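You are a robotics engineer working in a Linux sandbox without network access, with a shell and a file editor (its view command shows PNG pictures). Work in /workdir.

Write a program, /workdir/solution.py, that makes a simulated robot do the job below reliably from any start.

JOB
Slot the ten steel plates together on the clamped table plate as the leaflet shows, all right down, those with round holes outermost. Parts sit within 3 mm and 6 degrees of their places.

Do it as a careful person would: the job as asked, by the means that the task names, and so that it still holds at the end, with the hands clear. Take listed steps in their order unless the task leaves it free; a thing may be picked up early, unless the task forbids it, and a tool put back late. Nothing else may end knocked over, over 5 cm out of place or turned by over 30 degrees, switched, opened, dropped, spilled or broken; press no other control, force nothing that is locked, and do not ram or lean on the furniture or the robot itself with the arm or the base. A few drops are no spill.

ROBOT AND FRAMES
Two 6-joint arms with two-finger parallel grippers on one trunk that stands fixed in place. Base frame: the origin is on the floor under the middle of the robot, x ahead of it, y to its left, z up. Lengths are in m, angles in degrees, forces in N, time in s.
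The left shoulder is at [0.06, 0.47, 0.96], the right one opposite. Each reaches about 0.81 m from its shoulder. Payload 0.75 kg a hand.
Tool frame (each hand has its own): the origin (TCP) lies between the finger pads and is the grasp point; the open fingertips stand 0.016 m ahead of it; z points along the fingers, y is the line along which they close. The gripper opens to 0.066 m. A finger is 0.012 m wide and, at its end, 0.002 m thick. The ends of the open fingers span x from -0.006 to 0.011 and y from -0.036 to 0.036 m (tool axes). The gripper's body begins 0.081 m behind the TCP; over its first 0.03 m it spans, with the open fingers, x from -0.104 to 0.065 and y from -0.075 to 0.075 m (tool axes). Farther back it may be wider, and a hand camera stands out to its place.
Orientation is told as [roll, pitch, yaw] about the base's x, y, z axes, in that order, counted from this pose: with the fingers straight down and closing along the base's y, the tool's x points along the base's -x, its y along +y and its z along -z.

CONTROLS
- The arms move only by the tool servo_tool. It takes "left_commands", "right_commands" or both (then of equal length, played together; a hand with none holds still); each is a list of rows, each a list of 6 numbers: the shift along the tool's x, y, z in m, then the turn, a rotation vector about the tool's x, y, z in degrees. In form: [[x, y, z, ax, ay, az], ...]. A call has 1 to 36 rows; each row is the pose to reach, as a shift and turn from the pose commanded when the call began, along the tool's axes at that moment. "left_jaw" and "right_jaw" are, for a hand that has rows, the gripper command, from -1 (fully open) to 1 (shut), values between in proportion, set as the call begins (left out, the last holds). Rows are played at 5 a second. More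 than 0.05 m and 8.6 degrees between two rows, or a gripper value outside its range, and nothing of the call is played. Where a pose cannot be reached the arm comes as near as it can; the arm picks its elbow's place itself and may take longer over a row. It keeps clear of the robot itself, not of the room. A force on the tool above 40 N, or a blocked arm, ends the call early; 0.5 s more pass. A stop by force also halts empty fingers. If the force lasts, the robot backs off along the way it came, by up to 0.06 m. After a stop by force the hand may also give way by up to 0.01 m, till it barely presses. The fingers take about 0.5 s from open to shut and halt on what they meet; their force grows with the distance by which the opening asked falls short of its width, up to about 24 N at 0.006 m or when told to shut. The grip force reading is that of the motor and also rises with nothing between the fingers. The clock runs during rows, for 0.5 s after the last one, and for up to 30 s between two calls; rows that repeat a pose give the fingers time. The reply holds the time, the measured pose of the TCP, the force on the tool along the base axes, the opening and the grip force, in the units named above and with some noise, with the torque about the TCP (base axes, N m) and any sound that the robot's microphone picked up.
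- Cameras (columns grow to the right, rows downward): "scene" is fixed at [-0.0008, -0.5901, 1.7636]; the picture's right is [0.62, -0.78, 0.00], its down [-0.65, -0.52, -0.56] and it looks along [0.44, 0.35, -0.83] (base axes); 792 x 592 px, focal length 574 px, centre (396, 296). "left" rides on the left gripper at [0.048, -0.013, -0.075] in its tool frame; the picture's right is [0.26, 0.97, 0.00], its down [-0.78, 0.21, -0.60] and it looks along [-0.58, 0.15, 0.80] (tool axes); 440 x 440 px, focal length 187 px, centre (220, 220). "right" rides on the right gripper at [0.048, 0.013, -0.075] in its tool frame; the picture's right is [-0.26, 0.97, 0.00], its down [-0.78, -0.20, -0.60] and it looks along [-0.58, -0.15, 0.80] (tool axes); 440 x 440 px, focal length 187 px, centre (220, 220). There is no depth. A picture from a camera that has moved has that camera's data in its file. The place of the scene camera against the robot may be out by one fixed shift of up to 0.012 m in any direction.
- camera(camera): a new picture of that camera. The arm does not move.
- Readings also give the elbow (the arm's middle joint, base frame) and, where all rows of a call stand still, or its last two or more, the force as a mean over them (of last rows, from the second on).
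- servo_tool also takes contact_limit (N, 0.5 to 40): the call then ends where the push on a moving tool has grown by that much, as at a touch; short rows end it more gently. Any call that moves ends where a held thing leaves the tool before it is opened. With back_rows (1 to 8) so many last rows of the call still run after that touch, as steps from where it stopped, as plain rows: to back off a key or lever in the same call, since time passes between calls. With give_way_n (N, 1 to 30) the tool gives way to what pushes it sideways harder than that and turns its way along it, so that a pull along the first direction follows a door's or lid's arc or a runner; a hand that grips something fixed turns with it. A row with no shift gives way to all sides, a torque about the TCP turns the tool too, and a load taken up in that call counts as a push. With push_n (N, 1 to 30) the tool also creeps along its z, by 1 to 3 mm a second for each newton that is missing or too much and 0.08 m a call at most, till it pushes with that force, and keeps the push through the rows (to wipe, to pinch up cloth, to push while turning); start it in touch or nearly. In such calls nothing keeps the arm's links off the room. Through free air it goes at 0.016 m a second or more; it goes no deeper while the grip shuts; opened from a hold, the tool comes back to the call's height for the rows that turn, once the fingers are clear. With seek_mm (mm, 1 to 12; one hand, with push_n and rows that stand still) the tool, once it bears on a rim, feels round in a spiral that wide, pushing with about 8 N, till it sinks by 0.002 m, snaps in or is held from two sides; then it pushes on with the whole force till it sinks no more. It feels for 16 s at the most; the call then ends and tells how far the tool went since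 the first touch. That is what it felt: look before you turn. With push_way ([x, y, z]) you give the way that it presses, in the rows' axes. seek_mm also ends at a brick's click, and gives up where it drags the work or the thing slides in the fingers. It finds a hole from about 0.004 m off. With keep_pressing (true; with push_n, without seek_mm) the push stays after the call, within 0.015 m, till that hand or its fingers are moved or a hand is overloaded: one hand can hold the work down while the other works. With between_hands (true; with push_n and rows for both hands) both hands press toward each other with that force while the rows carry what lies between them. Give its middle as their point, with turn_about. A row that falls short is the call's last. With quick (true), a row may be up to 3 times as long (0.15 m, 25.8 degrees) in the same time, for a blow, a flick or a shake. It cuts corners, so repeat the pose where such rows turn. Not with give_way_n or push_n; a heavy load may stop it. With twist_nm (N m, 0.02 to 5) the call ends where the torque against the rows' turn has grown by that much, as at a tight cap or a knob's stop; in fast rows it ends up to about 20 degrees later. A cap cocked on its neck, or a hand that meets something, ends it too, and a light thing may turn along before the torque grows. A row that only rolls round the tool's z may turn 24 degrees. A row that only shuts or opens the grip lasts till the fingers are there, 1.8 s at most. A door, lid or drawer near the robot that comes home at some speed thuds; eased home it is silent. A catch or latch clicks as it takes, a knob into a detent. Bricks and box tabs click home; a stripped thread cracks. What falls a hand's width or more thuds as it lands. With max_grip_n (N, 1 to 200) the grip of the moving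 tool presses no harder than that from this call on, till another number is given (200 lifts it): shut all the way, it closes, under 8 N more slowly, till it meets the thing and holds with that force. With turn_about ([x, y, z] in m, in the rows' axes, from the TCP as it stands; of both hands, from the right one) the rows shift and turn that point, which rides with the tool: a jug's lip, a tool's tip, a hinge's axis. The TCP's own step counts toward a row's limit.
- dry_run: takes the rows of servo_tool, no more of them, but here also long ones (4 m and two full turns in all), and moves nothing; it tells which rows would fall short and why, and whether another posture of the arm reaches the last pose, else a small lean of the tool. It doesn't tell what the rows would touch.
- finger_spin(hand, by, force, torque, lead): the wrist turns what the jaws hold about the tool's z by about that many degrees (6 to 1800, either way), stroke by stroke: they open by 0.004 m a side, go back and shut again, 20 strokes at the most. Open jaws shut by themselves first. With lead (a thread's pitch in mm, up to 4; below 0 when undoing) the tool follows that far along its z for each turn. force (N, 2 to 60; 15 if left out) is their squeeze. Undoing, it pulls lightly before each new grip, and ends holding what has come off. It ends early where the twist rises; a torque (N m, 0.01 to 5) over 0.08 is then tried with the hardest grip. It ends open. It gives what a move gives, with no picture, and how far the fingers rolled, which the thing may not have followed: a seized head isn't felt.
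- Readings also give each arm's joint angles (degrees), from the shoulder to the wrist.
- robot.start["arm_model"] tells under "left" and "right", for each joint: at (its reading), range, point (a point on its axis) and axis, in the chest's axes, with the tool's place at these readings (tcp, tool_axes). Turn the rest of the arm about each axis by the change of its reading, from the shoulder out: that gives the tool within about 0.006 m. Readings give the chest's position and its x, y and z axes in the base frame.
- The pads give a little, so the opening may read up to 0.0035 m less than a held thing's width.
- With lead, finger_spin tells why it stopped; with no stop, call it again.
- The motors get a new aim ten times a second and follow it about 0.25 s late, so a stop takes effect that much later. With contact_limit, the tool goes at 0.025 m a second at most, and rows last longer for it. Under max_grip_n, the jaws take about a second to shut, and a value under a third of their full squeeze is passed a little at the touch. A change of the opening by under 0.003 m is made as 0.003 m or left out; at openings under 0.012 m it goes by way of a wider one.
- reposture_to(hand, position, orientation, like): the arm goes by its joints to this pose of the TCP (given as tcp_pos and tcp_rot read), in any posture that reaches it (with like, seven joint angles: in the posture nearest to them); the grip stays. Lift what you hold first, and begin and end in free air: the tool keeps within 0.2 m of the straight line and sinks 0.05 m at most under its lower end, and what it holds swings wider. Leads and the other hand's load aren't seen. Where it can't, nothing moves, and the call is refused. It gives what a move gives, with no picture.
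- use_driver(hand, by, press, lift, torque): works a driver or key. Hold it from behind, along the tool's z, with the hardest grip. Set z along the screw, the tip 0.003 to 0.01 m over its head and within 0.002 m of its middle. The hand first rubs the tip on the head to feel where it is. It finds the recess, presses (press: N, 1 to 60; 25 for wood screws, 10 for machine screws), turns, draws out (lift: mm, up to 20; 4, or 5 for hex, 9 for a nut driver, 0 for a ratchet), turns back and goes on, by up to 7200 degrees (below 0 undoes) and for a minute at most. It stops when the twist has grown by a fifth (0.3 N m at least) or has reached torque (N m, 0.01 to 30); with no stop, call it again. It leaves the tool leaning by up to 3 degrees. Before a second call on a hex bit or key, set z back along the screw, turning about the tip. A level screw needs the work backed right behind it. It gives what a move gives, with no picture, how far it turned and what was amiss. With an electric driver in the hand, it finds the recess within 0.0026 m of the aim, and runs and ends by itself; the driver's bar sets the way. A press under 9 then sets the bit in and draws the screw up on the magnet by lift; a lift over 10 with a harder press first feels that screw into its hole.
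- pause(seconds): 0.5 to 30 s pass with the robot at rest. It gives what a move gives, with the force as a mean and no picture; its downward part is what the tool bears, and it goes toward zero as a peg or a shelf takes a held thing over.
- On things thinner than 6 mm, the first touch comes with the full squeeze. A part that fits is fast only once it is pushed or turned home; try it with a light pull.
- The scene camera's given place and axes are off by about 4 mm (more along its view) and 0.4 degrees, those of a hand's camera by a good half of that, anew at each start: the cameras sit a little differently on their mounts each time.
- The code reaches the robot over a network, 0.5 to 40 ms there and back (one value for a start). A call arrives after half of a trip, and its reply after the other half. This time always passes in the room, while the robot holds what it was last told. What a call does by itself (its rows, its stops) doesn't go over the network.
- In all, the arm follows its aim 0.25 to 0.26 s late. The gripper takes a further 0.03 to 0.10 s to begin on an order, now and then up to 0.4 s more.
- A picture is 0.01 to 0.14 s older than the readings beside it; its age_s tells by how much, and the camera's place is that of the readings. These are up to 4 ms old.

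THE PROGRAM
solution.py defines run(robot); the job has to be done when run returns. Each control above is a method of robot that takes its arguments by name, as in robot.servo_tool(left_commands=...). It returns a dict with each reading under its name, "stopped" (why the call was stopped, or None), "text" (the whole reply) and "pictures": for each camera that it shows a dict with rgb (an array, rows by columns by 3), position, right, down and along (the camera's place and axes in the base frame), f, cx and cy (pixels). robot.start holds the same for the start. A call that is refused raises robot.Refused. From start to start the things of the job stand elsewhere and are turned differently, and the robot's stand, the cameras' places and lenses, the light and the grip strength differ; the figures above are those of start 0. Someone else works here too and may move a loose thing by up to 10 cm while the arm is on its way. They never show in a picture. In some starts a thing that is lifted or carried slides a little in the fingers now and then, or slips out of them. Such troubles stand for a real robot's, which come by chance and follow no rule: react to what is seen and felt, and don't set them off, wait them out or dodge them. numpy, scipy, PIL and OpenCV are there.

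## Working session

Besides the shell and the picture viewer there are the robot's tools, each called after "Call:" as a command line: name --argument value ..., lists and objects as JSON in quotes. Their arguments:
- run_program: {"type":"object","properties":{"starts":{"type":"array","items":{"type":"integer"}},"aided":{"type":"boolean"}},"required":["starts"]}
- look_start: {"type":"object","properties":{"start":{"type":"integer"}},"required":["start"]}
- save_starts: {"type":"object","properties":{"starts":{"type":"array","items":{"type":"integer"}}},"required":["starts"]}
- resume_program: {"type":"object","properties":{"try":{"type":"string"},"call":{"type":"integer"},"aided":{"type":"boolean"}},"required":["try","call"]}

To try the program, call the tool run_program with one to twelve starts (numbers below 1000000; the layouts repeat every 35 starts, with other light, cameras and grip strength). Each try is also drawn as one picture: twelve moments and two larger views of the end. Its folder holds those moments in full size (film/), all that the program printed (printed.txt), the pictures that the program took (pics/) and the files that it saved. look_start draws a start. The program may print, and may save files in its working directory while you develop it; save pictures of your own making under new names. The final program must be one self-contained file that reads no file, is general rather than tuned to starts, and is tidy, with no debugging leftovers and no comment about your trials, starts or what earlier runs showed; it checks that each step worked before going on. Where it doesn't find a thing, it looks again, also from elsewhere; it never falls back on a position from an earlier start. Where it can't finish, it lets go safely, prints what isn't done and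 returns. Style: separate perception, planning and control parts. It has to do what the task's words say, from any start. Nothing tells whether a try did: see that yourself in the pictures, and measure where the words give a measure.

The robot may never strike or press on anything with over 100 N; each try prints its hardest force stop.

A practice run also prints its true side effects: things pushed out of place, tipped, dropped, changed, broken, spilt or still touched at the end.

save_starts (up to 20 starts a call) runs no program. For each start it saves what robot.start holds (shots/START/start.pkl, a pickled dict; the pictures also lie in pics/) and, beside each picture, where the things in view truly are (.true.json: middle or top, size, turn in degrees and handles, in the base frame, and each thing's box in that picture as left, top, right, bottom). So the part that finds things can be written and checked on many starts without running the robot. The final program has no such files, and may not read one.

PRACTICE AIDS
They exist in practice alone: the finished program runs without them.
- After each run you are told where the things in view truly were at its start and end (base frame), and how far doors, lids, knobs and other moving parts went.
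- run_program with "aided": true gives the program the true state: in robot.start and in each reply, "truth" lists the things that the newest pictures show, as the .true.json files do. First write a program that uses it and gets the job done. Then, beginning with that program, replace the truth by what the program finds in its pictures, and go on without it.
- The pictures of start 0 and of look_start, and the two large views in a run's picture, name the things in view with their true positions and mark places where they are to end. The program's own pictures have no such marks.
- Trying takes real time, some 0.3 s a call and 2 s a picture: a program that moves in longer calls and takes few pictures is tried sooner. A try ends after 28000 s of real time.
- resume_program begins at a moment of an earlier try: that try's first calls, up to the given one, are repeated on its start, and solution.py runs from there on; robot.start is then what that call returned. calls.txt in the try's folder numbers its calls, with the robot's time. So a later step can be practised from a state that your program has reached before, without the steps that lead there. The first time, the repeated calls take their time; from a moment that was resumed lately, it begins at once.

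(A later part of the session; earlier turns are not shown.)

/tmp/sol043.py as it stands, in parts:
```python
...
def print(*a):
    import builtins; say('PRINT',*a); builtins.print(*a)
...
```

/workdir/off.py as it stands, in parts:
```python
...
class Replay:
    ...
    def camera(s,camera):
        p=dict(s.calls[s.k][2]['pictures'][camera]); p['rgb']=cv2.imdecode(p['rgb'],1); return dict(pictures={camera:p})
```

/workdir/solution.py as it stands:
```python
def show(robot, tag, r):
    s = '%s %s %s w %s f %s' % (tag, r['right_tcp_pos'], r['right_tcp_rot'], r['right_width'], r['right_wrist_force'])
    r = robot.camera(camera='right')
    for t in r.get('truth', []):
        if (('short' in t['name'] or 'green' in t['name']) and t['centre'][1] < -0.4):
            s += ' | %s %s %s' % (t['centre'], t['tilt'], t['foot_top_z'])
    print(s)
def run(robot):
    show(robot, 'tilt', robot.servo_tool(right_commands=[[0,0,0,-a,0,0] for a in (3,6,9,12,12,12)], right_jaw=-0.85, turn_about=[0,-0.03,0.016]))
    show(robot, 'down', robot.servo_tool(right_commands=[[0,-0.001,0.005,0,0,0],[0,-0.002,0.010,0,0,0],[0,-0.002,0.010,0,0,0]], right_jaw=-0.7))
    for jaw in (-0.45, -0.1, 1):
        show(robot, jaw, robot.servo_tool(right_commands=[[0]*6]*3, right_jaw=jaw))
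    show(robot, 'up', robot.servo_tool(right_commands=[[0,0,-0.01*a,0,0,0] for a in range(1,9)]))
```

Call:
resume_program --try "058_start229" --call 311 --aided true

```text
start 229: the program ran to its end; ended at 669 s after 12 calls; force stops 0; side effects: slot short is still touched; picture: runs/063_start229/film.png
truly, at the start (base frame, m): long holed plate middle [0.606, 0.31, 0.77], turned -90.0 degrees; long plain rib middle [0.502, 0.31, 0.77], turned -90.0 degrees; long plain rib middle [0.658, 0.31, 0.77], turned -90.0 degrees; long holed plate middle [0.554, 0.31, 0.77], turned -90.0 degrees; short holed plate middle [0.58, -0.277, 0.773], turned 0.0 degrees; short plain rib middle [0.58, -0.185, 0.773], turned 0.0 degrees; short plain rib middle [0.58, -0.231, 0.773], turned 0.0 degrees; short plain rib middle [0.58, -0.323, 0.773], turned 0.0 degrees; short plain rib middle [0.58, -0.415, 0.773], turned 0.0 degrees; short holed plate middle [0.58, -0.369, 0.773], turned 0.0 degrees; silver nozzle middle [0.45, 0.82, 0.897], turned -90.0 degrees; red tray middle [0.48, 0.67, 0.752], turned -90.0 degrees; burnt insulator middle [0.43, 0.93, 0.746], turned -90.0 degrees; green tray middle [0.6, -0.625, 0.757], turned -90.0 degrees
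truly, at the end (base frame, m): long holed plate middle [0.655, 0.005, 0.776], turned -90.0 degrees; long plain rib middle [0.555, 0.006, 0.776], turned -90.0 degrees; long plain rib middle [0.605, 0.005, 0.776], turned -90.0 degrees; long holed plate middle [0.505, 0.006, 0.776], turned -90.0 degrees; short holed plate middle [0.58, -0.277, 0.773], turned 0.0 degrees; short plain rib middle [0.58, -0.185, 0.773], turned 0.0 degrees; short plain rib middle [0.58, -0.231, 0.773], turned 0.0 degrees; short plain rib middle [0.58, -0.323, 0.773], turned 0.0 degrees; short plain rib middle [0.578, -0.472, 0.758], turned 0.0 degrees; short holed plate middle [0.58, -0.369, 0.773], turned 0.0 degrees; green tray middle [0.601, -0.638, 0.757], turned -90.0 degrees
tilt [0.5836, -0.4532, 0.7613] [7.8, 2.5, -0.1] w 0.0603 f [-4.5, 1.7, 2.6] | [0.583, -0.452, 0.751] 114 [0.739, 0.763] | [0.601, -0.638, 0.757] 0 [0.74, 0.775]
down [0.5857, -0.4552, 0.7599] [7.5, 1.9, -0.4] w 0.056 f [-1.5, 2.2, 6.8] | [0.583, -0.452, 0.751] 114 [0.739, 0.763] | [0.601, -0.638, 0.757] 0 [0.74, 0.775]
-0.45 [0.5862, -0.4518, 0.7592] [7.9, 1.6, 0.0] w 0.0492 f [3.2, 3.0, 7.0] | [0.583, -0.452, 0.75] 115 [0.738, 0.763] | [0.601, -0.638, 0.757] 0 [0.74, 0.775]
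-0.1 [0.5862, -0.4518, 0.7592] [7.9, 1.6, 0.0] w 0.0488 f [-8.7, 2.8, 6.6] | [0.583, -0.452, 0.75] 115 [0.738, 0.763] | [0.601, -0.638, 0.757] 0 [0.74, 0.775]
1 [0.5862, -0.4518, 0.7592] [7.9, 1.6, 0.0] w 0.0488 f [-7.9, 2.3, 6.7] | [0.583, -0.452, 0.75] 115 [0.738, 0.763] | [0.601, -0.638, 0.757] 0 [0.74, 0.775]
up [0.5832, -0.4727, 0.7859] [6.6, 2.6, -0.6] w 0.005 f [-3.6, -6.9, -1.7] | [0.578, -0.472, 0.758] 178 [0.733, 0.784] | [0.601, -0.638, 0.757] 0 [0.74, 0.775]
```

```bash
cd /workdir && cp solution_v42_final.py solution.py; for s in 225 227 231; do echo $s; cat runs/058_start$s/printed.txt; done; grep -l "left the tool" runs/*/printed.txt | tr '\n' ' '; echo; cat dbg.py | head -120; cat dbg_run.py; ls *.py *.md *.txt 2>/dev/null | tr '\n' ' '
```

```text
225
Looking again, since the left arm was stopped: stopped in row 7 (left hand): the held thing left the tool; the commanded pose is now the measured one
All ten plates are slotted in and right down.
227
Looking again, since the left arm was stopped: stopped in row 7 (left hand): the held thing left the tool; the commanded pose is now the measured one
All ten plates are slotted in and right down.
231
Looking again, since the right arm was stopped: stopped in row 7 (right hand): the held thing left the tool; the commanded pose is now the measured one
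All ten plates are slotted in and right down.
runs/022_start25/printed.txt runs/024_start13/printed.txt runs/024_start19/printed.txt runs/025_start17/printed.txt runs/025_start20/printed.txt runs/028_start15/printed.txt runs/028_start20/printed.txt runs/028_start23/printed.txt runs/028_start25/printed.txt runs/031_start24/printed.txt runs/031_start27/printed.txt runs/031_start33/printed.txt runs/031_start42/printed.txt runs/032_start29/printed.txt runs/032_start33/printed.txt runs/032_start43/printed.txt runs/032_start44/printed.txt runs/032_start46/printed.txt runs/032_start49/printed.txt runs/036_start3/printed.txt runs/037_start3/printed.txt runs/038_start100/printed.txt runs/038_start102/printed.txt runs/038_start104/printed.txt runs/038_start105/printed.txt runs/038_start107/printed.txt runs/038_start110/printed.txt runs/040_start2/printed.txt runs/040_start4/printed.txt runs/041_start1/printed.txt runs/042_start10/printed.txt runs/044_start27/printed.txt runs/045_start112/printed.txt runs/045_start115/printed.txt runs/045_start116/printed.txt runs/045_start117/printed.txt runs/045_start118/printed.txt runs/046_start13/printed.txt runs/047_start201/printed.txt runs/047_start202/printed.txt runs/047_start203/printed.txt runs/047_start204/printed.txt runs/047_start208/printed.txt runs/048_start212/printed.txt runs/048_start215/printed.txt runs/048_start217/printed.txt runs/048_start220/printed.txt runs/049_start212/printed.txt runs/051_start212/printed.txt runs/053_start215/printed.txt runs/054_start215/printed.txt runs/055_start3/printed.txt runs/055_start6/printed.txt runs/058_start225/printed.txt runs/058_start227/printed.txt runs/058_start229/printed.txt runs/058_start231/printed.txt runs/059_start229/printed.txt 
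def draw_fit(view, parts, solids, scale=2, lift=0.7):
    im=cv2.resize((255*(view.rgb/255.)**lift).astype(np.uint8),None,fx=scale,fy=scale,interpolation=cv2.INTER_CUBIC)
    cs,_=cv2.findContours(cv2.resize(view.hidden,None,fx=scale,fy=scale,interpolation=0),cv2.RETR_LIST,cv2.CHAIN_APPROX_SIMPLE)
    cv2.drawContours(im,cs,-1,(0,150,255),1)
    for p in parts:
        o=Outline(view,p,solids)
        if not len(o): continue
        px=o.drawn()[1]; s=o.support()
        for (u,v),w in zip((px+0.5)*scale,s):
            u=int(u);v=int(v); im[v:v+1+(scale>2),u:u+1+(scale>2)]=(0,255,0) if w>0.35 else (255,0,0)
    return im

import pickle,time
np.set_printoptions(suppress=True,linewidth=200,precision=2)
LOG=open('log.txt','w')
def say(*a):
    import builtins; builtins.print(*a,file=LOG,flush=True)
def print(*a):
    import builtins; say('PRINT',*a); builtins.print(*a)
def fmt(d): return np.round(d*np.r_[[1000]*3,[1/DEG]*3],1)
def wdiff(a,b): return np.r_[b[:3,3]-a[:3,3],Rotation.from_matrix(b[:3,:3]@a[:3,:3].T).as_rotvec()]
COUNT=[0]; SEAT=[]; DATA=[]; REC=[]
_look=Sight.look
def look(s,arms,plate=None,*a,**kw):
    t0=time.time(); r=_look(s,arms,plate,*a,**kw); n=COUNT[0]; COUNT[0]+=1
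    txt='#%d c%d '%(n,len(REC[0].calls))+('DROPPED VIEW ' if len(s.views)<len(arms) else '')
    for v in s.views:
        h=v.frame.parent; a=[a for a in arms if s.hands[a] is h][0]
        txt+=' %s surprise %s sup %.2f'%(a.hand[0],fmt(wdiff(h.expected,h.local)),support([v],[p for p in s.parts if p is not plate],s.parts))
        cv2.imwrite('f%03d_%s.jpg'%(n,a.hand),draw_fit(v,s.parts,s.parts)[...,::-1],[1,92])
    if plate and s.views:
        txt+='\n      plate moved %s sup %s'%(fmt(difference(plate.expected,plate.local)),np.array([support([v],[plate],s.parts) for v in s.views]))
        if SEAT: txt+=' off %s'%fmt(difference(SEAT[0],plate.world))+(' tabs %s'%(tab_edges(plate.world,SEAT[0])[:,1:]*1000).round(1).tolist() if plate.length==LONG else '')
        try:
            W=pose((0.58,0.005,0.754))@inverse(s.table.world)@plate.world; c=apply(W,(0,0,0.022 if plate.length==LONG else 0.025))
            t=min([t for t in TRUTH if 'centre' in t and ('long' if plate.length==LONG else 'short') in t['name']],key=lambda t:np.linalg.norm(c-t['centre']))
            txt+=' ERR %s yaw %.1f tilt %.1f/%s'%(((c-t['centre'])*1000).round(1),(np.arctan2(W[1,0],W[0,0])/DEG-t['yaw']+90)%180-90,np.arccos(W[2,2])/DEG,t['tilt'])
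        except Exception: pass
    say(txt); return r
Sight.look=look
_move=Arm.move
def move(a,*T,**kw):
    _move(a,*T,**kw); say('   go',a.hand[0],fmt(wdiff(T[-1],a.tool)),'q',np.degrees(a.angles).round(0),'F',a.reply[a.hand+'_wrist_force'],'w',a.width)
Arm.move=move
_track=Arm.track
def track(a,path,loads,braced,**kw):
    q0=a.angles; way=_track(a,path,loads,braced,**kw); q=a.angles
    DATA.append(dict(hand=a.hand,q0=q0,q=q,goal=path[-1],cmd=a.kinematics.solve(a.command,q)[0],way=way,loads=loads,path=path,braced=braced,bias=a.lag_bias.copy(),F=a.reply[a.hand+'_wrist_force']))
    return way
Arm.track=track
def traced(cls,name):
    f=getattr(cls,name)
    def g(*a,**k):
        if name in('place_long','place_short'): SEAT[:]=[a[2]]; say('=== plate',a[1].world[:3,3],'to',a[2][:3,3],'call',len(REC[0].calls))
        else: say('>',name,'c%d'%len(REC[0].calls))
        if name in('park','slot_in'): SEAT[:]=[a[1]]
        return f(*a,**k)
    setattr(cls,name,g)
for n in 'reach_for close_on carry let_go withdraw set_down drag_in shift_grip slide_home creep stand_up slot_in park pass_level align push_down put_back retreat haul pick_up turn_over offer take_over lay_back'.split(): traced(Hand,n)
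for n in 'place_long place_short straighten find_plates check take_stock'.split(): traced(Job,n)
_complete=Survey.complete
def complete(v):
    r=_complete(v); say('SURVEY',r,'table',fmt(difference(pose((0.58,0.005,0.754)),v.sight.table.world)))
    for p in v.sight.loose:
        h=p.holed; W=pose((0.58,0.005,0.754))@inverse(v.sight.table.world)@p.world
        say('   ',p.length,h,'' if p.likely else 'STRAY',(W[:3,3]*1000).round(1),'yaw %.1f holes %.2f'%(np.arctan2(W[1,0],W[0,0])/DEG,v.holes(p)),np.array([support([w],[p],v.sight.parts) for w in v.views])); p.set_holed(h)
    return r
Survey.complete=complete
_examine=Sight.examine
def examine(s,p):
    _examine(s,p); d=difference(p.seat,p.local)
    if np.abs(d).max()>1e-6: say('   FAULT',p.seat[:3,3],fmt(d))
Sight.examine=examine
_nudge=Arm.nudge
def nudge(a,T):
    _nudge(a,T); say('     nudge',fmt(wdiff(T,a.tool)),'F',a.reply[a.hand+'_wrist_force'])
Arm.nudge=nudge
TRUTH=[]
class Recorder:
    def __init__(s,robot): s.robot=robot; s.start=robot.start; s.Refused=robot.Refused; s.calls=[]
    def __getattr__(s,name):
        f=getattr(s.robot,name)
        def g(**kw):
            r=f(**kw); keep={k:v for k,v in r.items() if k not in('pictures','text','truth')}
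            if name=='camera': keep['pictures']={k:dict(p,rgb=cv2.imencode('.png',np.ascontiguousarray(p['rgb']))[1]) for k,p in r['pictures'].items()}
            s.calls.append((name,kw,keep))
            if r.get('truth'): TRUTH[:]=r['truth'] if isinstance(r['truth'],list) else r['truth'].get('things',[])
            if r.get('stopped'): say('   STOPPED call',len(s.calls),r['text'][:400])
            return r
        return g
_run=run
def run(robot):
    robot=Recorder(robot); REC.append(robot); t0=time.time()
    try: _run(robot)
    except Exception as e:
        import traceback; say(traceback.format_exc()); print(repr(e))
    say('real time %.0f'%(time.time()-t0))
    pickle.dump(GL,open('glances.pkl','wb'))
    for k in range(0,len(robot.calls),200): pickle.dump((robot.start,robot.calls[k:k+200]),open('replay%d.pkl'%(k//200),'wb'))
    pickle.dump(DATA,open('data.pkl','wb'))
_glance=Sight.glance
def glance(s,arm,plate,*a):
    b=plate.local; _glance(s,arm,plate,*a); n=COUNT[0]; COUNT[0]+=1; pad=pose(apply(inverse(b),PAD))
    say('#%d c%d GLANCE %s sup %.2f'%(n,len(REC[0].calls),fmt(difference(b@pad,plate.local@pad)),support(s.views,[plate],s.parts)))
    cv2.imwrite('f%03d_%s.jpg'%(n,arm.hand),draw_fit(s.views[0],[plate],s.parts)[...,::-1],[1,92])
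    GL.append(dict(call=len(REC[0].calls),hand=arm.hand,before=b,after=plate.local,length=plate.length,holed=plate.holed,camera=s.cameras[arm].local,n=len(a),picture=REC[0].calls[-1][2]['pictures'][arm.hand],width=arm.width))
Sight.glance=glance; GL=[]
an10.py an11.py an12.py an13.py an15.py an16.py an17.py an18.py an19.py an20.py an21.py an22.py an23.py an24.py an25.py an26.py an27.py an3.py an4.py an5.py an6.py an7.py an8.py an9.py armmodel.py base.py dbg.py dbg_run.py e.py e1.py ed.py ed1.py exp1.py exp10.py exp11.py exp2.py exp3.py exp4.py exp5.py exp6.py exp7.py exp8.py exp9.py exp_common.py fit1.py fit2.py inj.py inj3.py inj4.py inj5.py inj6.py inj7.py inj_plan.py inj_resume.py lay.py log.txt m1.py mont.py o.py o1.txt o2.txt off.py p1.py p2.py p3.py plan.py solution.py solution_v41_final.py solution_v42_final.py t1.py t10.py t11.py t12.py t13.py t14.py t15.py t16.py t17.py t18.py t19.py t2.py t20.py t21.py t22.py t23.py t24.py t25.py t26.py t27.py t28.py t29.py t3.py t30.py t31.py t32.py t33.py t34.py t35.py t36.py t37.py t38.py t39.py t4.py t40.py t41.py t42.py t43.py t44.py t45.py t46.py t47.py t48.py t49.py t5.py t6.py t7.py t8.py t9.py util.py 
```

```bash
cd /workdir && sed -n 55,432p src/d_sight.py
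```

```text
    def matches(self, other):
        return self.length == other.length and np.linalg.norm(self.world[:2, 3] - other.world[:2, 3]) < 0.008


def support(views, parts, solids):
    """How well the views show the parts' edges, from 0 to 1."""
    values = np.concatenate([[]] + [Outline(view, part, solids).support() for view in views for part in parts])
    return values.sum() / (len(values) + 5)


def evidence(views, plate, solids):
    """How much speaks for a plate's being in its place, less what speaks against it."""
    return sum((Outline(view, plate, solids).support() - 0.25).sum() for view in views)


def sweep(view, image, centre, span, cell, step, response):
    """Draw an image onto a level plane, turned step by step, and list the peaks of a response: (value, pose)."""
    camera, size = view.frame.world, int(span / cell)
    lens = np.array([[view.focal, 0, view.centre[0]], [0, view.focal, view.centre[1]], [0, 0, 1]])
    pixels = np.dstack([*np.meshgrid(*map(np.arange, view.size)), np.ones_like(image)])
    rays = pixels @ (camera[:3, :3] @ np.linalg.inv(lens)).T
    usable = (view.hidden == 0) & (rays[..., 2] < -0.35 * np.linalg.norm(rays, axis=2))
    layers, peaks = np.dstack([image, usable]).astype(np.float32), []
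    for yaw in np.arange(0, 180, step):
        plane = pose(centre) @ turn('z', yaw) @ shift(-span / 2, -span / 2)
        warp = lens @ (inverse(camera) @ plane)[:3, [0, 1, 3]] * (cell, cell, 1)
        level = cv2.warpPerspective(layers, warp, (size, size), flags=cv2.WARP_INVERSE_MAP | cv2.INTER_LINEAR)
        values = response(level[..., 0], level[..., 1] > 0.99)
        tops = np.argwhere((values == cv2.dilate(values, np.ones((9, 31)))) & (values > 0.1))
        tops = tops[np.argsort(-values[tuple(tops.T)])[:20]]
        peaks += [(values[row, column], plane @ shift(column * cell, row * cell)) for row, column in tops]
    return peaks


def best_distinct(peaks, alike, count):
    distinct = []
    for _, thing in sorted(peaks, key=lambda peak: -peak[0]):
        if len(distinct) < count and not any(alike(thing, other) for other in distinct):
            distinct.append(thing)
    return distinct


def box_mean(image, cell, width, height):
    return cv2.blur(image.astype(np.float32), (int(width / cell) | 1, int(height / cell) | 1))


def table_candidates(view):
    """Places at which yellow spots lie like the table plate's clamps."""
    cell = 0.004

    def response(yellow, usable):
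        spots = np.maximum(box_mean(yellow, cell, 0.02, 0.02) - box_mean(yellow, cell, 0.05, 0.05), 0)
        spots = cv2.dilate(view.saturate(spots / 3) * (box_mean(usable, cell, 0.05, 0.05) > 0.99), np.ones((3, 3)))
        clamps = np.sort([np.roll(spots, (-round(y / cell), -round(x / cell)), (0, 1)) for x, y in CLAMPS], axis=0)
        return clamps[:3].mean(0) - 2 * np.maximum(box_mean(yellow, cell, 0.14, 0.14), 0)

    yellow = view.image() @ np.float32((0.5, 0.5, -1))
    peaks = [peak for level in np.arange(0.6, 0.95, 0.04)
             for peak in sweep(view, yellow, (0.55, 0, level), 1.1, cell, 3, response)]
    return best_distinct(peaks, lambda a, b: np.linalg.norm(difference(a, b) * (1, 1, 1, 0, 0, 0.1)) < 0.06, 6)


def plate_candidates(view, level):
    """Plates whose top edges would be the thin warm or bright lines in a view."""
    cell, found = 0.002, []
    ahead = view.frame.world[:3, 3] + 0.15 * view.frame.world[:3, 2]
    image = view.image() @ np.float32((2, 0, -1))
    for length in (LONG, SHORT):
        def response(warmth, usable):
            ridge = np.maximum(warmth - np.maximum(np.roll(warmth, 3, 0), np.roll(warmth, -3, 0)), 0)
            inner = cv2.erode(usable.astype(np.uint8), np.ones((7, 1)))
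            ridge = cv2.dilate(view.saturate(ridge / 4) * inner, np.ones((2, 1)))
            end, reach = box_mean(ridge, cell, 0.024, cell), int((length / 2 + 0.018) / cell)
            return box_mean(ridge, cell, length, cell) - 0.4 * (np.roll(end, reach, 1) + np.roll(end, -reach, 1))

        peaks = sweep(view, image, (*ahead[:2], level + HEIGHT), 0.8, cell, 1.5, response)
        plates = [(value, Plate(place @ shift(z=-HEIGHT), length)) for value, place in peaks if value > 0.3]
        found += best_distinct(plates, Plate.overlaps, 9)
    return found


class Sight:
    """What is known of the table plate, the plates and the hands, kept up to date from pictures."""

    def __init__(self, robot, arms):
        self.robot = robot
        self.hands = {arm: Frame(arm.reading) for arm in arms}
        self.cameras = {arm: Frame(inverse(arm.reading) @ camera_pose(robot.start['pictures'][arm.hand]), hand)
                        for arm, hand in self.hands.items()}
        self.table, self.plates, self.slotted, self.views = None, [], [], []

    @property
    def parts(self):
        return [self.table] + self.plates

    @property
    def loose(self):
        return [plate for plate in self.plates if plate not in self.slotted]

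    @property
    def unbraced(self):
        """The long plates that can lean in their slots, since no short one holds them yet."""
        return self.slotted if all(plate.length == LONG for plate in self.slotted) else []

    def besides(self, plate):
        return [other for other in self.plates if other is not plate]

    def over_table(self, place, margin=0.0):
        return (np.abs(difference(self.table.world, place)[:2]) < np.array(TABLE_SIZE[:2]) / 2 + margin).all()

    def over_bar(self, place):
        ahead, aside = difference(self.table.world, place)[:2]
        return abs(ahead) < TABLE_SIZE[0] / 2 + HEIGHT / 2 and abs(aside - RACK_BAR_ASIDE) < 0.016

    def in_the_way(self, plate):
        return plate.fallen and self.over_table(plate.upright, HEIGHT / 2)

    def rules_out(self, plate):
        """Whether a plate like this one would stand in mid-air, or lie inside the table plate or a slotted one."""
        if not plate.fallen:
            return difference(self.table.world, plate.world)[2] > HEIGHT + 0.012
        middle = plate.world @ pose(MIDDLE)
        spine = apply(middle, [(share * plate.length, 0, 0) for share in np.linspace(-0.3, 0.3, 9)])
        inside = [np.abs(apply(inverse(other.world), spine)) < (other.length / 2, 0.015, 0.035)
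                  for other in self.slotted]
        sunk = self.over_table(middle) and difference(self.table.world, middle)[2] < -0.001
        return sunk or any(points.all(axis=1).any() for points in inside)

    def update_hands(self):
        for arm, hand in self.hands.items():
            tool, covariance = arm.believed()
            hand.expect(tool, covariance + spread(1.5, 0.6))

    def hand_view(self, arm):
        view = View(self.robot.camera(camera=arm.hand)['pictures'][arm.hand], self.cameras[arm])
        for other, hand in self.hands.items():
            for piece in fingers(other.width) + ([] if other is arm else GRIPPER_BODY):
                view.hide(apply(hand.world, piece), 6 if other is arm else 4)
        return view

    def scene_view(self):
        picture = self.robot.camera(camera='scene')['pictures']['scene']
        return View(picture, Frame(camera_pose(picture)))

    def find_table(self, view, tilt=0.3):
        """Look for the table plate in a view whose camera may be tilted by so many degrees."""
        found = [(0, None)]
        for place in table_candidates(view):
            table = Frame(place, shape=TABLE_SHAPE)
            table.expect(place, spread((15, 15, 25), (tilt, tilt, 2.5)))
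            Fit([view], [table], [table], [table]).search()
            found.append((support([view], [table], [table]), table))
        seen, table = max(found, key=lambda entry: entry[0])
        if seen > 0.45:
            yaw = (np.arctan2(table.local[1, 0], table.local[0, 0]) / DEG + 90) % 180 - 90
            self.table = Frame(pose(table.local[:3, 3]) @ turn('z', yaw), shape=TABLE_SHAPE)
        return self.table

    def register(self, view, hand, parts):
        """Find a hand's true pose from the parts at rest in its picture. A pose far off needs better evidence."""
        expected, covariance = hand.expected, hand.covariance
        Fit([view], parts, [hand], self.parts).search()
        near, seen = hand.local, support([view], parts, self.parts)
        if seen < CLEARLY_SEEN:
            hand.expect(expected, covariance * 6)
            Fit([view], parts, [hand], self.parts).search()
            if support([view], parts, self.parts) > max(seen + 0.06, CLEARLY_SEEN - 0.04):
                return True
            hand.expect(expected, covariance)
        hand.local = near if seen > FAINTLY_SEEN else expected
        return seen > FAINTLY_SEEN

    def locate(self, plate, covariance, guesses=None):
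        """Fit a plate to the last pictures, starting from each guess. A later guess has to do clearly better."""
        found = []
        for guess in guesses or [plate.local]:
            plate.expect(guess, covariance)
            Fit(self.views, [plate], [plate], self.parts).search()
            found.append((evidence(self.views, plate, self.parts) - 2 * bool(found), guess, plate.local))
        _, plate.expected, plate.local = max(found, key=lambda entry: entry[0])

    def glance(self, arm, plate, covariance, guesses=None):
        """Find a held plate from its own hand's camera alone."""
        self.update_hands()
        self.views = [self.hand_view(arm)]
        self.locate(plate, covariance, guesses)

    def look(self, arms, plate=None, covariance=None, guesses=None, steady=False):
        """Place these hands' cameras against the parts at rest, and find one plate. Returns how well it shows."""
        self.update_hands()
        resting = [part for part in self.parts if steady or part is not plate]
        views = {arm: self.hand_view(arm) for arm in arms}
        arms = [arm for arm in arms if self.register(views[arm], self.hands[arm], resting)]
        self.views, free = [views[arm] for arm in arms], [self.hands[arm] for arm in arms]
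        if not arms:
            return 0
        for other in self.unbraced:
            if other is not plate and support(self.views, [other], self.parts) < SEEN:
                self.examine(other)
        if plate:
            self.locate(plate, covariance, guesses)
        fit = Fit(self.views, self.parts, free + [plate] * bool(plate), self.parts)
        fit.refine((2, 1.5, 1.5))
        for k, arm in enumerate(arms):
            doubt = max(CLEARLY_SEEN - support([self.views[k]], self.parts, self.parts), 0) * 10
            own = fit.covariance[6 * k:6 * k + 6, 6 * k:6 * k + 6]
            arm.error.add(arm.reading, arm.load, free[k].local, own + spread(2 * doubt, 0.7 * doubt))
        return min(support([view], [plate] if plate else resting, self.parts) for view in self.views)

    def examine(self, plate):
        """Find in the last pictures whether a slotted plate sits well, leans (long) or stands proud (short)."""
        def score(state):
            plate.local = plate.seat @ state
            return evidence(self.views, plate, self.parts)

        if plate.length == LONG:
            faults = [turn('x', way * lean) for way in (-1, 1) for lean in np.arange(6.5, 13, 1.5)]
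        else:
            faults = [shift(z=height) @ turn('y', slant) for height in np.arange(0.002, 0.0201, 0.002)
                      for slant in np.array([-1, -0.5, 0, 0.5, 1]) * height / 0.075 / DEG]
            faults = [fault for fault in faults if apply(fault, [(-0.085, 0, 0), (0.085, 0, 0)])[:, 2].max() > 0.003]
        states, top = [np.eye(4)] + faults, (0, 0, HEIGHT)
        so_far = min(states, key=lambda state: np.linalg.norm(apply(plate.seat @ state, top) - apply(plate.world, top)))
        best = max(states, key=score)
        score(best if score(best) > score(so_far) + 3 else so_far)

    def hanging_place(self, station):
        """Where along the long plates the last pictures speak most for a short one that hangs as at this station."""
        plates = [Plate(station @ shift(y=y), SHORT) for y in np.arange(-LONG / 2, LONG / 2, 0.002)]
        return max(plates, key=lambda plate: evidence(self.views, plate, self.slotted + [plate])).world

    def finds_in(self, plate, seat):
        """Whether the last pictures show a plate in this seat."""
        plate.local = plate.seat = seat
        self.examine(plate)
        usual = support(self.views, [self.table] + self.slotted, self.parts)
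        return support(self.views, [plate], self.parts) > max(0.8 * usual, SEEN)


class Survey:
    """Finds the loose plates anew, from several pictures of the hands' cameras.

    The places where plates were last seen are tried as well, and so are those where an upset one may have got to.
    """
    COUNTS = {LONG: len(LONG_SEATS), SHORT: len(SHORT_SEATS)}

    def __init__(self, sight, upset):
        self.sight, self.upset = sight, upset
        self.hints = [plate for plate in sight.loose + upset if plate.likely]
        self.views, self.guesses = [], []
        sight.plates = list(sight.slotted)

    def add_view(self, arm):
        sight = self.sight
        if not sight.look([arm]):
            return
        view, hand = sight.views[0], Frame(sight.hands[arm].local)
        hand.expected, hand.covariance = sight.hands[arm].expected, sight.hands[arm].covariance
        view.frame = Frame(sight.cameras[arm].local, hand)
        self.views.append(view)
        levels = [plate.world[2, 3] for plate in sight.loose
                  if plate.likely and not plate.fallen and not sight.over_table(plate.world)]
        candidates = plate_candidates(view, np.median(levels or sight.table.world[2, 3] - TAB_DEPTH))
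        for plate in candidates + [Plate(hint.world, hint.length) for hint in self.hints]:
            if not any(map(plate.overlaps, sight.slotted)) and not any(map(plate.matches, sight.loose)):
                plate.expect(plate.local, spread((7, 3, 3), (0.7, 0.3, 1.0)))
                Fit([view], [plate], [plate], self.solids(plate)).search()
                self.guesses.append(plate)
        view.maps.clear()
        self.update()

    def add_askew(self, upset):
        """Try whether an upset plate has dropped back where it stood, but leans or rides on something."""
        self.seek(Plate(upset.world, upset.length, upset.holed), spread(4, (3, 2, 2)))
        self.update()

    def add_fallen(self):
        """Try whether an upset plate has toppled: onto what it stood on, onto the others' tops or off to the bench."""
        bench = THICK / 2 - TABLE_OVER_BENCH
        landings = [(TAB_DEPTH, 0, 0), (HEIGHT, 0, 0), (bench, 0.04, 0), (bench, -0.1, 0)]
        landings += [(TAB_DEPTH, 0.025, skew) for skew in (-18, -9, 9, 18)]
        places = best_distinct([(0, upset) for upset in self.upset], Plate.matches, len(self.upset))
        for upset, (level, slide, skew), way in product(places, landings, (-90, 90)):
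            place = upset.upright @ turn('z', skew)
            place[2, 3] = self.sight.table.world[2, 3] + level
            plate = Plate(place @ turn('x', way) @ shift(z=slide), upset.length, upset.holed)
            self.seek(plate, spread((10, 6, 18), (5, 4, 1.5)))
        self.update()

    def seek(self, plate, covariance):
        """Add a guess, once it is fitted to the three pictures that show most of it."""
        plate.expect(plate.local, about(MIDDLE, covariance))
        views = sorted(self.views, key=lambda view: len(Outline(view, plate, self.solids(plate))))[-3:]
        Fit(views, [plate], [plate], self.solids(plate)).search()
        self.guesses.append(plate)
        for view in set(self.views) - set(views):
            view.maps.clear()

    def update(self):
        sight = self.sight
        for _ in range(2):
            self.choose()
            Fit(self.views, sight.parts, [view.frame.parent for view in self.views] + sight.loose, sight.parts).refine()

    def solids(self, plate):
        return [plate] + [other for other in self.sight.plates if not plate.overlaps(other)]

    def refit(self, plate):
        """Fit a guess to all pictures; it may be off by a slot, or stand askew. Returns its evidence and support."""
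        def score(place):
            plate.local = place
            return evidence(self.views, plate, self.solids(plate))

        def seen(place):
            plate.local = place
            return support(self.views, [plate], self.solids(plate))

        def fitted(place, degrees):
            plate.expect(place, about((0, 0, HEIGHT), spread(5, degrees)))
            Fit(self.views, [plate], [plate], self.solids(plate)).refine((3, 2, 1.5))
            return plate.local

        def in_step(place):
            return max((place @ shift(count * PITCH) for count in (0, -1, 1)), key=score)

        guess = plate.local
        if plate.fallen:
            return score(fitted(in_step(guess), 2)), seen(plate.local)
        yaw = np.arctan2(guess[1, 0], guess[0, 0]) / DEG
        upright = pose(apply(guess, (0, 0, HEIGHT))) @ turn('z', yaw) @ shift(z=-HEIGHT)
        best = fitted(in_step(upright), (0.7, 0.2, 1))
        if any(map(plate.overlaps, self.upset)) and (0.25 < seen(best) < 0.55 or seen(guess) > CLEARLY_SEEN):
            leans = [best @ shift(z=HEIGHT) @ turn('x', lean) @ shift(z=-HEIGHT) for lean in (-9, -5, 5, 9)]
            askew = fitted(max([guess] + leans, key=score), (3, 2, 2))
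            if seen(askew) > max(seen(best) + 0.08, SEEN + 0.04):
                best = askew
        return score(best), seen(best)

    def choose(self):
        """Keep as many guesses as there are plates: those that all pictures bear out best, stray ones last."""
        fits = {plate: self.refit(plate) for plate in self.guesses}
        fits = {plate: fit for plate, fit in fits.items() if not self.sight.rules_out(plate)}
        self.guesses = [plate for plate, (value, _) in fits.items() if value > 0]
        by_chance = np.clip(0.35 - 0.005 * len(self.views), 0.28, 0.33)
        ranked = [(value * (2 * seen) ** 3 if plate.fallen else value, plate) for plate, (value, seen) in fits.items()
                  if value > (90 if plate.fallen else 10) and seen > by_chance + 0.1 * plate.fallen]
        found = best_distinct(ranked, Plate.overlaps, len(ranked))
        for plate in found:
            expected = sum(map(plate.abreast, found)) > 1 or any(map(plate.overlaps, self.hints))
            plate.likely = fits[plate][1] > by_chance + 0.2 if plate.fallen else expected
        strays = [plate for plate in found if not plate.likely and fits[plate][1] > SEEN]
        chosen = self.sight.slotted + [plate for plate in found if plate.likely] + strays
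        self.sight.plates = [plate for length, count in self.COUNTS.items()
                             for plate in [plate for plate in chosen if plate.length == length][:count]]

    def holes(self, plate):
        """How well the pictures show round holes in a plate. It counts as well if they were seen there before."""
        plate.set_holed(True)
        seen = []
        for view in self.views:
            eye = apply(inverse(plate.world), view.frame.world[:3, 3])
            if abs(eye[1]) > 0.3 * np.linalg.norm(eye):
                outline = Outline(view, plate, self.sight.parts, 1.5)
                seen += list(outline.support()[plate.shape.loop[outline.index] > 0])
        return sum(seen) / (len(seen) + 10) + 0.12 * any(hint.holed and hint.matches(plate) for hint in self.hints)

    def complete(self):
        """Whether all plates are found in two pictures each, and the holed ones clearly told from the rest."""
        sight, clear = self.sight, True
        for length, count in self.COUNTS.items():
            plates = [plate for plate in sight.plates if plate.length == length]
            holes = [self.holes(plate) if plate in sight.loose else float(plate.holed) for plate in plates]
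            plain, holed = sorted([0] * 3 + holes)[-3:-1]
            for plate, seen in zip(plates, holes):
                plate.set_holed(seen >= max(holed, 0.22))
            clear &= len(plates) == count and holed > max(1.4 * plain, 0.22)
        sightings = [sum(support([view], [plate], sight.parts) > SEEN for view in self.views) for plate in sight.loose]
        return clear and min(sightings, default=2) >= 2 and all(plate.likely for plate in sight.loose)
```

```bash
cd /workdir && for f in runs/0{3,4,5}*/log.txt; do n=$(grep -c "> pick_up" $f); if [ $n -gt 0 ]; then echo "$f $(grep -A8 '> pick_up' $f | grep -o 'tilt [0-9.]*/[0-9]*' | head -3 | tr '\n' ' ') :: $(grep -A12 '> pick_up' $f | grep -o 'w 0.0[0-9]*' | tail -1) :: $(tail -1 $(dirname $f)/printed.txt | cut -c1-40)"; fi; done; cat inj7.py; cat inj_plan.py; cat plan.py; cat ed.py
```

```text
runs/033_start49/log.txt tilt 89.9/90 tilt 90.0/90  :: w 0.0496 :: Not done: 6 plates are not slotted in, a
runs/034_start2/log.txt tilt 90.3/90 tilt 90.2/90 tilt 90.1/90  :: w 0.0232 :: Not done: 9 plates are not slotted in, a
runs/034_start3/log.txt tilt 90.3/90 tilt 90.5/90 tilt 90.4/90  :: w 0.0648 :: Not done: 9 plates are not slotted in, a
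runs/036_start3/log.txt tilt 90.2/90 tilt 90.1/90 tilt 90.2/90  :: w 0.0635 :: Not done: 9 plates are not slotted in, a
runs/036_start5/log.txt tilt 90.2/90 tilt 90.1/90 tilt 90.4/90  :: w 0.0635 :: Not done: 7 plates are not slotted in, a
runs/036_start6/log.txt tilt 89.1/90 tilt 89.2/90 tilt 91.4/90  :: w 0.0658 :: Not done: 7 plates are not slotted in, a
runs/036_start7/log.txt tilt 90.1/90 tilt 90.1/90 tilt 90.3/90  :: w 0.066 :: All ten plates are slotted in and right 
runs/037_start3/log.txt tilt 90.3/90 tilt 90.2/90  :: w 0.0496 :: Not done: 9 plates are not slotted in, a
runs/037_start5/log.txt tilt 90.2/90 tilt 90.2/90  :: w 0.0498 :: Not done: 5 plates are not slotted in, a
runs/037_start6/log.txt tilt 89.8/90 tilt 90.0/90  :: w 0.0498 :: Not done: 6 plates are not slotted in, a
runs/038_start104/log.txt  ::  :: Not done: 9 plates are not slotted in, a
runs/038_start105/log.txt tilt 89.6/90 tilt 89.6/90  :: w 0.0497 :: All ten plates are slotted in and right 
runs/038_start110/log.txt  ::  :: Looking again, since a fallen plate is h
runs/039_start1/log.txt tilt 91.1/90 tilt 90.9/90 tilt 90.7/90  :: w 0.0498 :: Not done: 10 plates are not slotted in, 
runs/039_start2/log.txt tilt 90.4/90 tilt 90.4/90 tilt 90.1/90  :: w 0.0499 :: Not done: 10 plates are not slotted in, 
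runs/039_start4/log.txt tilt 92.2/90 tilt 92.1/90 tilt 92.9/93  :: w 0.0475 :: Not done: 9 plates are not slotted in, a
runs/039_start8/log.txt tilt 90.5/90 tilt 90.4/90  :: w 0.0496 :: Not done: 7 plates are not slotted in, a
runs/040_start1/log.txt tilt 90.8/90 tilt 90.7/90 tilt 91.0/90  :: w 0.0498 :: Not done: 8 plates are not slotted in, a
runs/040_start10/log.txt tilt 91.8/90 tilt 91.6/90 tilt 91.2/90  :: w 0.0498 :: Not done: 8 plates are not slotted in, a
runs/040_start2/log.txt tilt 91.0/90 tilt 90.8/90 tilt 100.5/101  :: w 0.0496 :: Not done: 9 plates are not slotted in, a
runs/040_start4/log.txt tilt 103.7/103 tilt 103.8/103 tilt 101.3/101  :: w 0.0658 :: Not done: 9 plates are not slotted in, a
runs/040_start8/log.txt tilt 90.5/90 tilt 90.4/90 tilt 90.3/90  :: w 0.0496 :: Not done: 10 plates are not slotted in, 
runs/041_start1/log.txt tilt 90.9/90 tilt 90.7/90 tilt 90.9/90  :: w 0.0498 :: Not done: 8 plates are not slotted in, a
runs/041_start10/log.txt tilt 90.8/90 tilt 90.8/90  :: w 0.0498 :: Not done: 7 plates are not slotted in, a
runs/041_start17/log.txt tilt 90.0/90 tilt 90.1/90  :: w 0.0483 :: Not done: 8 plates are not slotted in, a
runs/041_start2/log.txt tilt 90.3/90 tilt 90.1/90 tilt 90.3/90  :: w 0.0499 :: Not done: 8 plates are not slotted in, a
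runs/041_start4/log.txt tilt 92.0/90 tilt 91.9/90 tilt 92.4/90  :: w 0.0496 :: Not done: 6 plates are not slotted in, a
runs/042_start1/log.txt tilt 90.9/90 tilt 90.7/90  :: w 0.0498 :: Not done: 9 plates are not slotted in, a
runs/042_start2/log.txt tilt 90.5/90 tilt 90.3/90 tilt 94.0/93  :: w 0.0496 :: Not done: 8 plates are not slotted in, a
runs/043_start1/log.txt tilt 90.8/90 tilt 90.7/90  :: w 0.0498 :: Not done: 8 plates are not slotted in, a
runs/043_start25/log.txt tilt 87.1/90 tilt 87.2/90 tilt 87.1/90  :: w 0.0654 :: Not done: 6 plates are not slotted in, a
runs/043_start5/log.txt tilt 89.2/90 tilt 89.8/90 tilt 89.9/90  :: w 0.0498 :: Not done: 8 plates are not slotted in, a
runs/044_start13/log.txt tilt 89.0/90 tilt 89.4/90  :: w 0.0496 :: Not done: 7 plates are not slotted in, a
runs/044_start22/log.txt tilt 90.5/90 tilt 90.3/90  :: w 0.0496 :: Not done: 6 plates are not slotted in, a
runs/044_start27/log.txt tilt 90.9/90 tilt 90.7/90 tilt 89.4/90  :: w 0.0495 :: Not done: 2 plates are not slotted in, a
runs/044_start5/log.txt tilt 89.5/90 tilt 89.6/90  :: w 0.0488 :: Not done: 6 plates are not slotted in, a
runs/044_start7/log.txt tilt 90.1/90 tilt 90.0/90 tilt 90.0/90  :: w 0.0497 :: Not done: 7 plates are not slotted in, a
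runs/045_start118/log.txt tilt 90.7/90 tilt 90.7/90  :: w 0.0498 :: All ten plates are slotted in and right 
runs/046_start10/log.txt tilt 90.1/90 tilt 90.3/90  :: w 0.0498 :: Not done: 6 plates are not slotted in, a
runs/046_start13/log.txt tilt 90.2/90 tilt 90.1/90  :: w 0.0496 :: Not done: 8 plates are not slotted in, a
runs/046_start22/log.txt tilt 89.9/90 tilt 90.0/90 tilt 89.6/90  :: w 0.0653 :: Not done: 8 plates are not slotted in, a
runs/046_start25/log.txt tilt 90.2/90 tilt 90.8/90 tilt 90.9/90  :: w 0.0496 :: Not done: 7 plates are not slotted in, a
runs/053_start215/log.txt tilt 90.2/90 tilt 90.3/90 tilt 90.1/90  :: w 0.066 :: Not done: 8 plates are not slotted in, a
runs/055_start2/log.txt tilt 90.8/90 tilt 90.7/90  :: w 0.0499 :: Not done: 9 plates are not slotted in, a
runs/056_start1/log.txt tilt 90.0/90 tilt 90.0/90  :: w 0.0497 :: Not done: 4 plates are not slotted in, a
runs/056_start2/log.txt tilt 90.0/90  :: w 0.0658 :: Not done: 5 plates are not slotted in, a
runs/056_start9/log.txt tilt 90.1/90 tilt 90.0/90 tilt 90.0/90  :: w 0.0497 :: Not done: 5 plates are not slotted in, a
runs/057_start1/log.txt tilt 90.0/90 tilt 90.0/90  :: w 0.0497 :: Not done: 5 plates are not slotted in, a
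runs/057_start9/log.txt tilt 90.3/90 tilt 90.2/90  :: w 0.0497 :: Not done: 8 plates are not slotted in, a
# injected drops over the table; the case is chosen by the start's tcps (see PLAN): n:(height,across,tilt)
ONCE={}
def case(h):
    return min(PLAN.items(),key=lambda e:np.linalg.norm(np.array(e[0])-np.r_[h.sight.robot.start['left_tcp_pos'],h.sight.robot.start['right_tcp_pos']]))[1]
def drop(h):
    say('INJECT drop',h.place[:3,3],tilt_of(h.place)); h.arm.set_jaw(0.013); h.arm.set_jaw(0); raise Trouble('injected drop')
_sd=Hand.set_down
def sd(h,spot,across,bend):
    n=len(h.sight.slotted); c=case(h)
    if isinstance(c.get(n),tuple) and n not in ONCE:
        ONCE[n]=1; h.descend(lambda t: perched(spot,t,c[n][1],c[n][0]),c[n][2],bend); drop(h)
    _sd(h,spot,across,bend)
Hand.set_down=sd
_pl=Hand.pass_level
def pl(h,place,level,tol):
    n=len(h.sight.slotted); c=case(h)
    if isinstance(c.get(n),tuple) and n not in ONCE:
        ONCE[n]=1; p=shift(z=h.sight.table.world[2,3]+c[n][0]-place[2,3],y=c[n][1])@righted(place); h.bring(in_reach(h.arm,p,h.grip,c[n][2])); drop(h)
    _pl(h,place,level,tol)
Hand.pass_level=pl
_open=Job.open_seats.fget
Job.open_seats=property(lambda j: _open(j) if len(j.done)<case(j.hands[0])['stop'] else [])
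_cl=Hand.check_lift
def cl(h,start):
    _cl(h,start); n=len(h.sight.slotted); c=case(h)
    if isinstance(c.get(n),int) and n not in ONCE and not h.plate.parked:
        ONCE[n]=1; w=c[n]*side_to(h.arm,start); say('INJECT topple',n,c[n]); plate=h.plate
        base=shift(z=0.030)@h.origin@shift(y=w*0.007)
        if plate.length==LONG and not h.arm.can_raise(h.loads()): h.steer(tilting(h.arm,base@shift(y=w*0.001,z=0.004)),touching=True)
        else: h.bring(in_reach(h.arm,base@turn('x',-w*7),h.grip),speed=0.03,touching=True)
        say('   tilt',tilt_of(h.place))
        h.sight.update_hands(); plate.attach(None); h.plate=None; h.arm.set_jaw(OPEN); h.arm.loads=[]
        h.rise(plate.world,0.05,speed=0.08)
        raise Trouble('injected drop')
Hand.check_lift=cl
_ca=Hand.carry
def ca(h,place,*a):
    n=len(h.sight.slotted); c=case(h)
    if isinstance(c.get(n),float) and n not in ONCE and h.span==THICK:
        ONCE[n]=1; _ca(h,between(h.origin,place,c[n]),*[x*c[n] for x in a[:1]]); drop(h)
    _ca(h,place,*a)
Hand.carry=ca
_ca2=Hand.carry
def ca2(h,place,*a):
    n=len(h.sight.slotted); c=case(h)
    if isinstance(c.get(n),list) and n not in ONCE and h.span==THICK:
        ONCE[n]=1; x,y,z,tilt,yaw=c[n]
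        if x is None:
            p=shift(z=z)@h.origin; h.bring(in_reach(h.arm,p,h.grip),speed=0.04,touching=True)
            e=h.plate.length*0.37*y; p=p@shift(e)@turn('z',yaw)@shift(-e)@turn('x',tilt); h.bring(in_reach(h.arm,p,h.grip),speed=0.02); h.bring(in_reach(h.arm,p,h.grip),speed=0.02)
        else:
            p=pose(apply(h.sight.table.world,(x-0.58,y-0.005,z-0.754)),h.origin[:3,:3])@turn('z',yaw)
            _ca2(h,p); h.bring(in_reach(h.arm,p@turn('x',tilt),h.grip),speed=0.05)
        drop(h)
    _ca2(h,place,*a)
Hand.carry=ca2
PLAN={(0.3367, 0.1087, 1.0272, 0.3051, -0.7384, 1.0082): {4: [0.42, -0.27, 0.755, 25, 0], 'stop': 5}, (0.2807, 0.072, 1.059, 0.3043, -0.7378, 0.9818): {1: [0.42, 0.2, 0.76, 20, 0], 'stop': 2}, (0.3423, 0.0908, 1.0447, 0.3605, -0.2127, 1.0155): {0: [0.42, 0.1, 0.76, 20, 0], 'stop': 1}, (0.3352, 0.116, 1.0289, 0.3647, -0.2059, 1.0405): {4: [0.42, -0.2, 0.755, -25, 10], 'stop': 5}}
import pickle,sys
P=eval(sys.argv[1]); out={}
for n,c in P.items():
    s=pickle.load(open('shots/%d/start.pkl'%n,'rb')); out[tuple(s['left_tcp_pos'])+tuple(s['right_tcp_pos'])]=c
open('inj_plan.py','w').write('PLAN=%r\n'%out); print(out)
def sub(path, *pairs):
    s = open(path).read()
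    for a, b in pairs:
        assert s.count(a) == 1, (path, s.count(a), a)
        s = s.replace(a, b)
    open(path, 'w').write(s)

def cut(path,a,b,new=''):
    s=open(path).read(); i=s.index(a); j=s.index(b,i); open(path,'w').write(s[:i]+new+s[j:])
```

```bash
cd /workdir && for f in $(grep -l "left the tool" runs/0{28,31,32,38,45,47,48,58}*/printed.txt); do d=$(dirname $f); echo "$d | $(grep -m1 -o 'row [0-9]* ([a-z]* hand)' $f) | $(wc -l < $f) | $(tail -1 $f | cut -c1-30) | $( [ -f $d/log.txt ] && grep -B60 -m1 'STOPPED' $d/log.txt | grep '^>\|^===' | tail -2 | cut -c1-50| tr '\n' ' ')"; done
```

```text
runs/028_start15 | row 8 (left hand) | 2 | All ten plates are slotted in  | > close_on c168 > carry c170 
runs/028_start20 | row 7 (left hand) | 2 | All ten plates are slotted in  | > close_on c185 > carry c187 
runs/028_start23 | row 6 (left hand) | 4 | All ten plates are slotted in  | > let_go c251 > stand_up c252 
runs/028_start25 | row 8 (left hand) | 5 | Not done: 5 plates are not slo | > close_on c327 > carry c329 
runs/031_start24 | row 5 (left hand) | 4 | All ten plates are slotted in  | > close_on c124 > carry c126 
runs/031_start27 | row 7 (right hand) | 2 | All ten plates are slotted in  | > close_on c284 > carry c286 
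runs/031_start33 | row 7 (left hand) | 6 | Not done: 9 plates are not slo | > close_on c29 > carry c31 
runs/031_start42 | row 6 (right hand) | 2 | All ten plates are slotted in  | > close_on c207 > carry c209 
runs/032_start29 | row 7 (left hand) | 4 | All ten plates are slotted in  | > close_on c71 > carry c73 
runs/032_start33 | row 6 (left hand) | 3 | All ten plates are slotted in  | > close_on c29 > carry c31 
runs/032_start43 | row 6 (left hand) | 3 | All ten plates are slotted in  | > close_on c185 > carry c187 
runs/032_start44 | row 4 (left hand) | 6 | Not done: 7 plates are not slo | > close_on c110 > carry c112 
runs/032_start46 | row 6 (left hand) | 2 | All ten plates are slotted in  | > close_on c109 > carry c111 
runs/032_start49 | row 6 (left hand) | 4 | Not done: 7 plates are not slo | > close_on c107 > carry c109 
runs/038_start100 | row 6 (left hand) | 3 | All ten plates are slotted in  | > close_on c29 > carry c31 
runs/038_start102 | row 7 (left hand) | 2 | All ten plates are slotted in  | > close_on c207 > carry c209 
runs/038_start104 | row 7 (left hand) | 6 | Not done: 9 plates are not slo | > carry c31 > set_down c40 
runs/038_start105 | row 7 (left hand) | 3 | All ten plates are slotted in  | > close_on c174 > carry c176 
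runs/038_start107 | row 6 (left hand) | 4 | All ten plates are slotted in  | > close_on c29 > carry c31 
runs/038_start110 | row 6 (left hand) | 2 | Looking again, since a fallen  | > carry c75 > set_down c83 
runs/045_start112 | row 6 (right hand) | 3 | All ten plates are slotted in  | > close_on c481 > carry c483 
runs/045_start115 | row 10 (left hand) | 1 | Looking again, since the left  | > close_on c182 > carry c184 
runs/045_start116 | row 6 (left hand) | 2 | All ten plates are slotted in  | > close_on c379 > carry c381 
runs/045_start117 | row 7 (right hand) | 3 | All ten plates are slotted in  | > close_on c349 > carry c351 
runs/045_start118 | row 6 (left hand) | 4 | All ten plates are slotted in  | > carry c86 > set_down c94 
runs/047_start201 | row 6 (right hand) | 2 | All ten plates are slotted in  | 
runs/047_start202 | row 7 (left hand) | 3 | All ten plates are slotted in  | 
runs/047_start203 | row 7 (right hand) | 2 | All ten plates are slotted in  | 
runs/047_start204 | row 8 (right hand) | 2 | All ten plates are slotted in  | 
runs/047_start208 | row 7 (right hand) | 2 | All ten plates are slotted in  | 
runs/048_start212 | row 10 (left hand) | 7 | Not done: 7 plates are not slo | 
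runs/048_start215 | row 9 (left hand) | 8 | Not done: 8 plates are not slo | 
runs/048_start217 | row 8 (left hand) | 2 | All ten plates are slotted in  | 
runs/048_start220 | row 5 (left hand) | 2 | All ten plates are slotted in  | 
runs/058_start225 | row 7 (left hand) | 2 | All ten plates are slotted in  | 
runs/058_start227 | row 7 (left hand) | 2 | All ten plates are slotted in  | 
runs/058_start229 | row 7 (right hand) | 7 | Not done: 6 plates are not slo | 
runs/058_start231 | row 7 (right hand) | 2 | All ten plates are slotted in  | 
```

```bash
cd /workdir && cat > solution.py <<'E'
import numpy as np
def show(robot, tag, r):
    s = '%s %s %s w %s f %s' % (tag, r['right_tcp_pos'], r['right_tcp_rot'], r['right_width'], r['right_wrist_force'])
    r = robot.camera(camera='right')
    for t in r.get('truth', []):
        if (('short' in t['name'] or 'green' in t['name']) and t['centre'][1] < -0.4):
            s += ' | %s %s' % (t['centre'], t['tilt'])
    print(s)
A=21
def run(robot):
    d=np.array([0,-np.sin(np.radians(A)),np.cos(np.radians(A)),0,0,0])
    show(robot, 'tilt', robot.servo_tool(right_commands=[[0,0,0,-a*A,0,0] for a in (.25,.5,.75,1,1,1)], right_jaw=-0.85, turn_about=[0,-0.03,0.016]))
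    show(robot, 'down', robot.servo_tool(right_commands=[(d*k).tolist() for k in (0.005,0.01,0.01)], right_jaw=-0.7))
    for jaw in (1,):
        show(robot, jaw, robot.servo_tool(right_commands=[[0]*6]*5, right_jaw=jaw))
    for k in range(4):
        show(robot, 'up', robot.servo_tool(right_commands=[(-d*0.004*a).tolist() for a in range(1,7)]))
E
```

```text
(no output)
```

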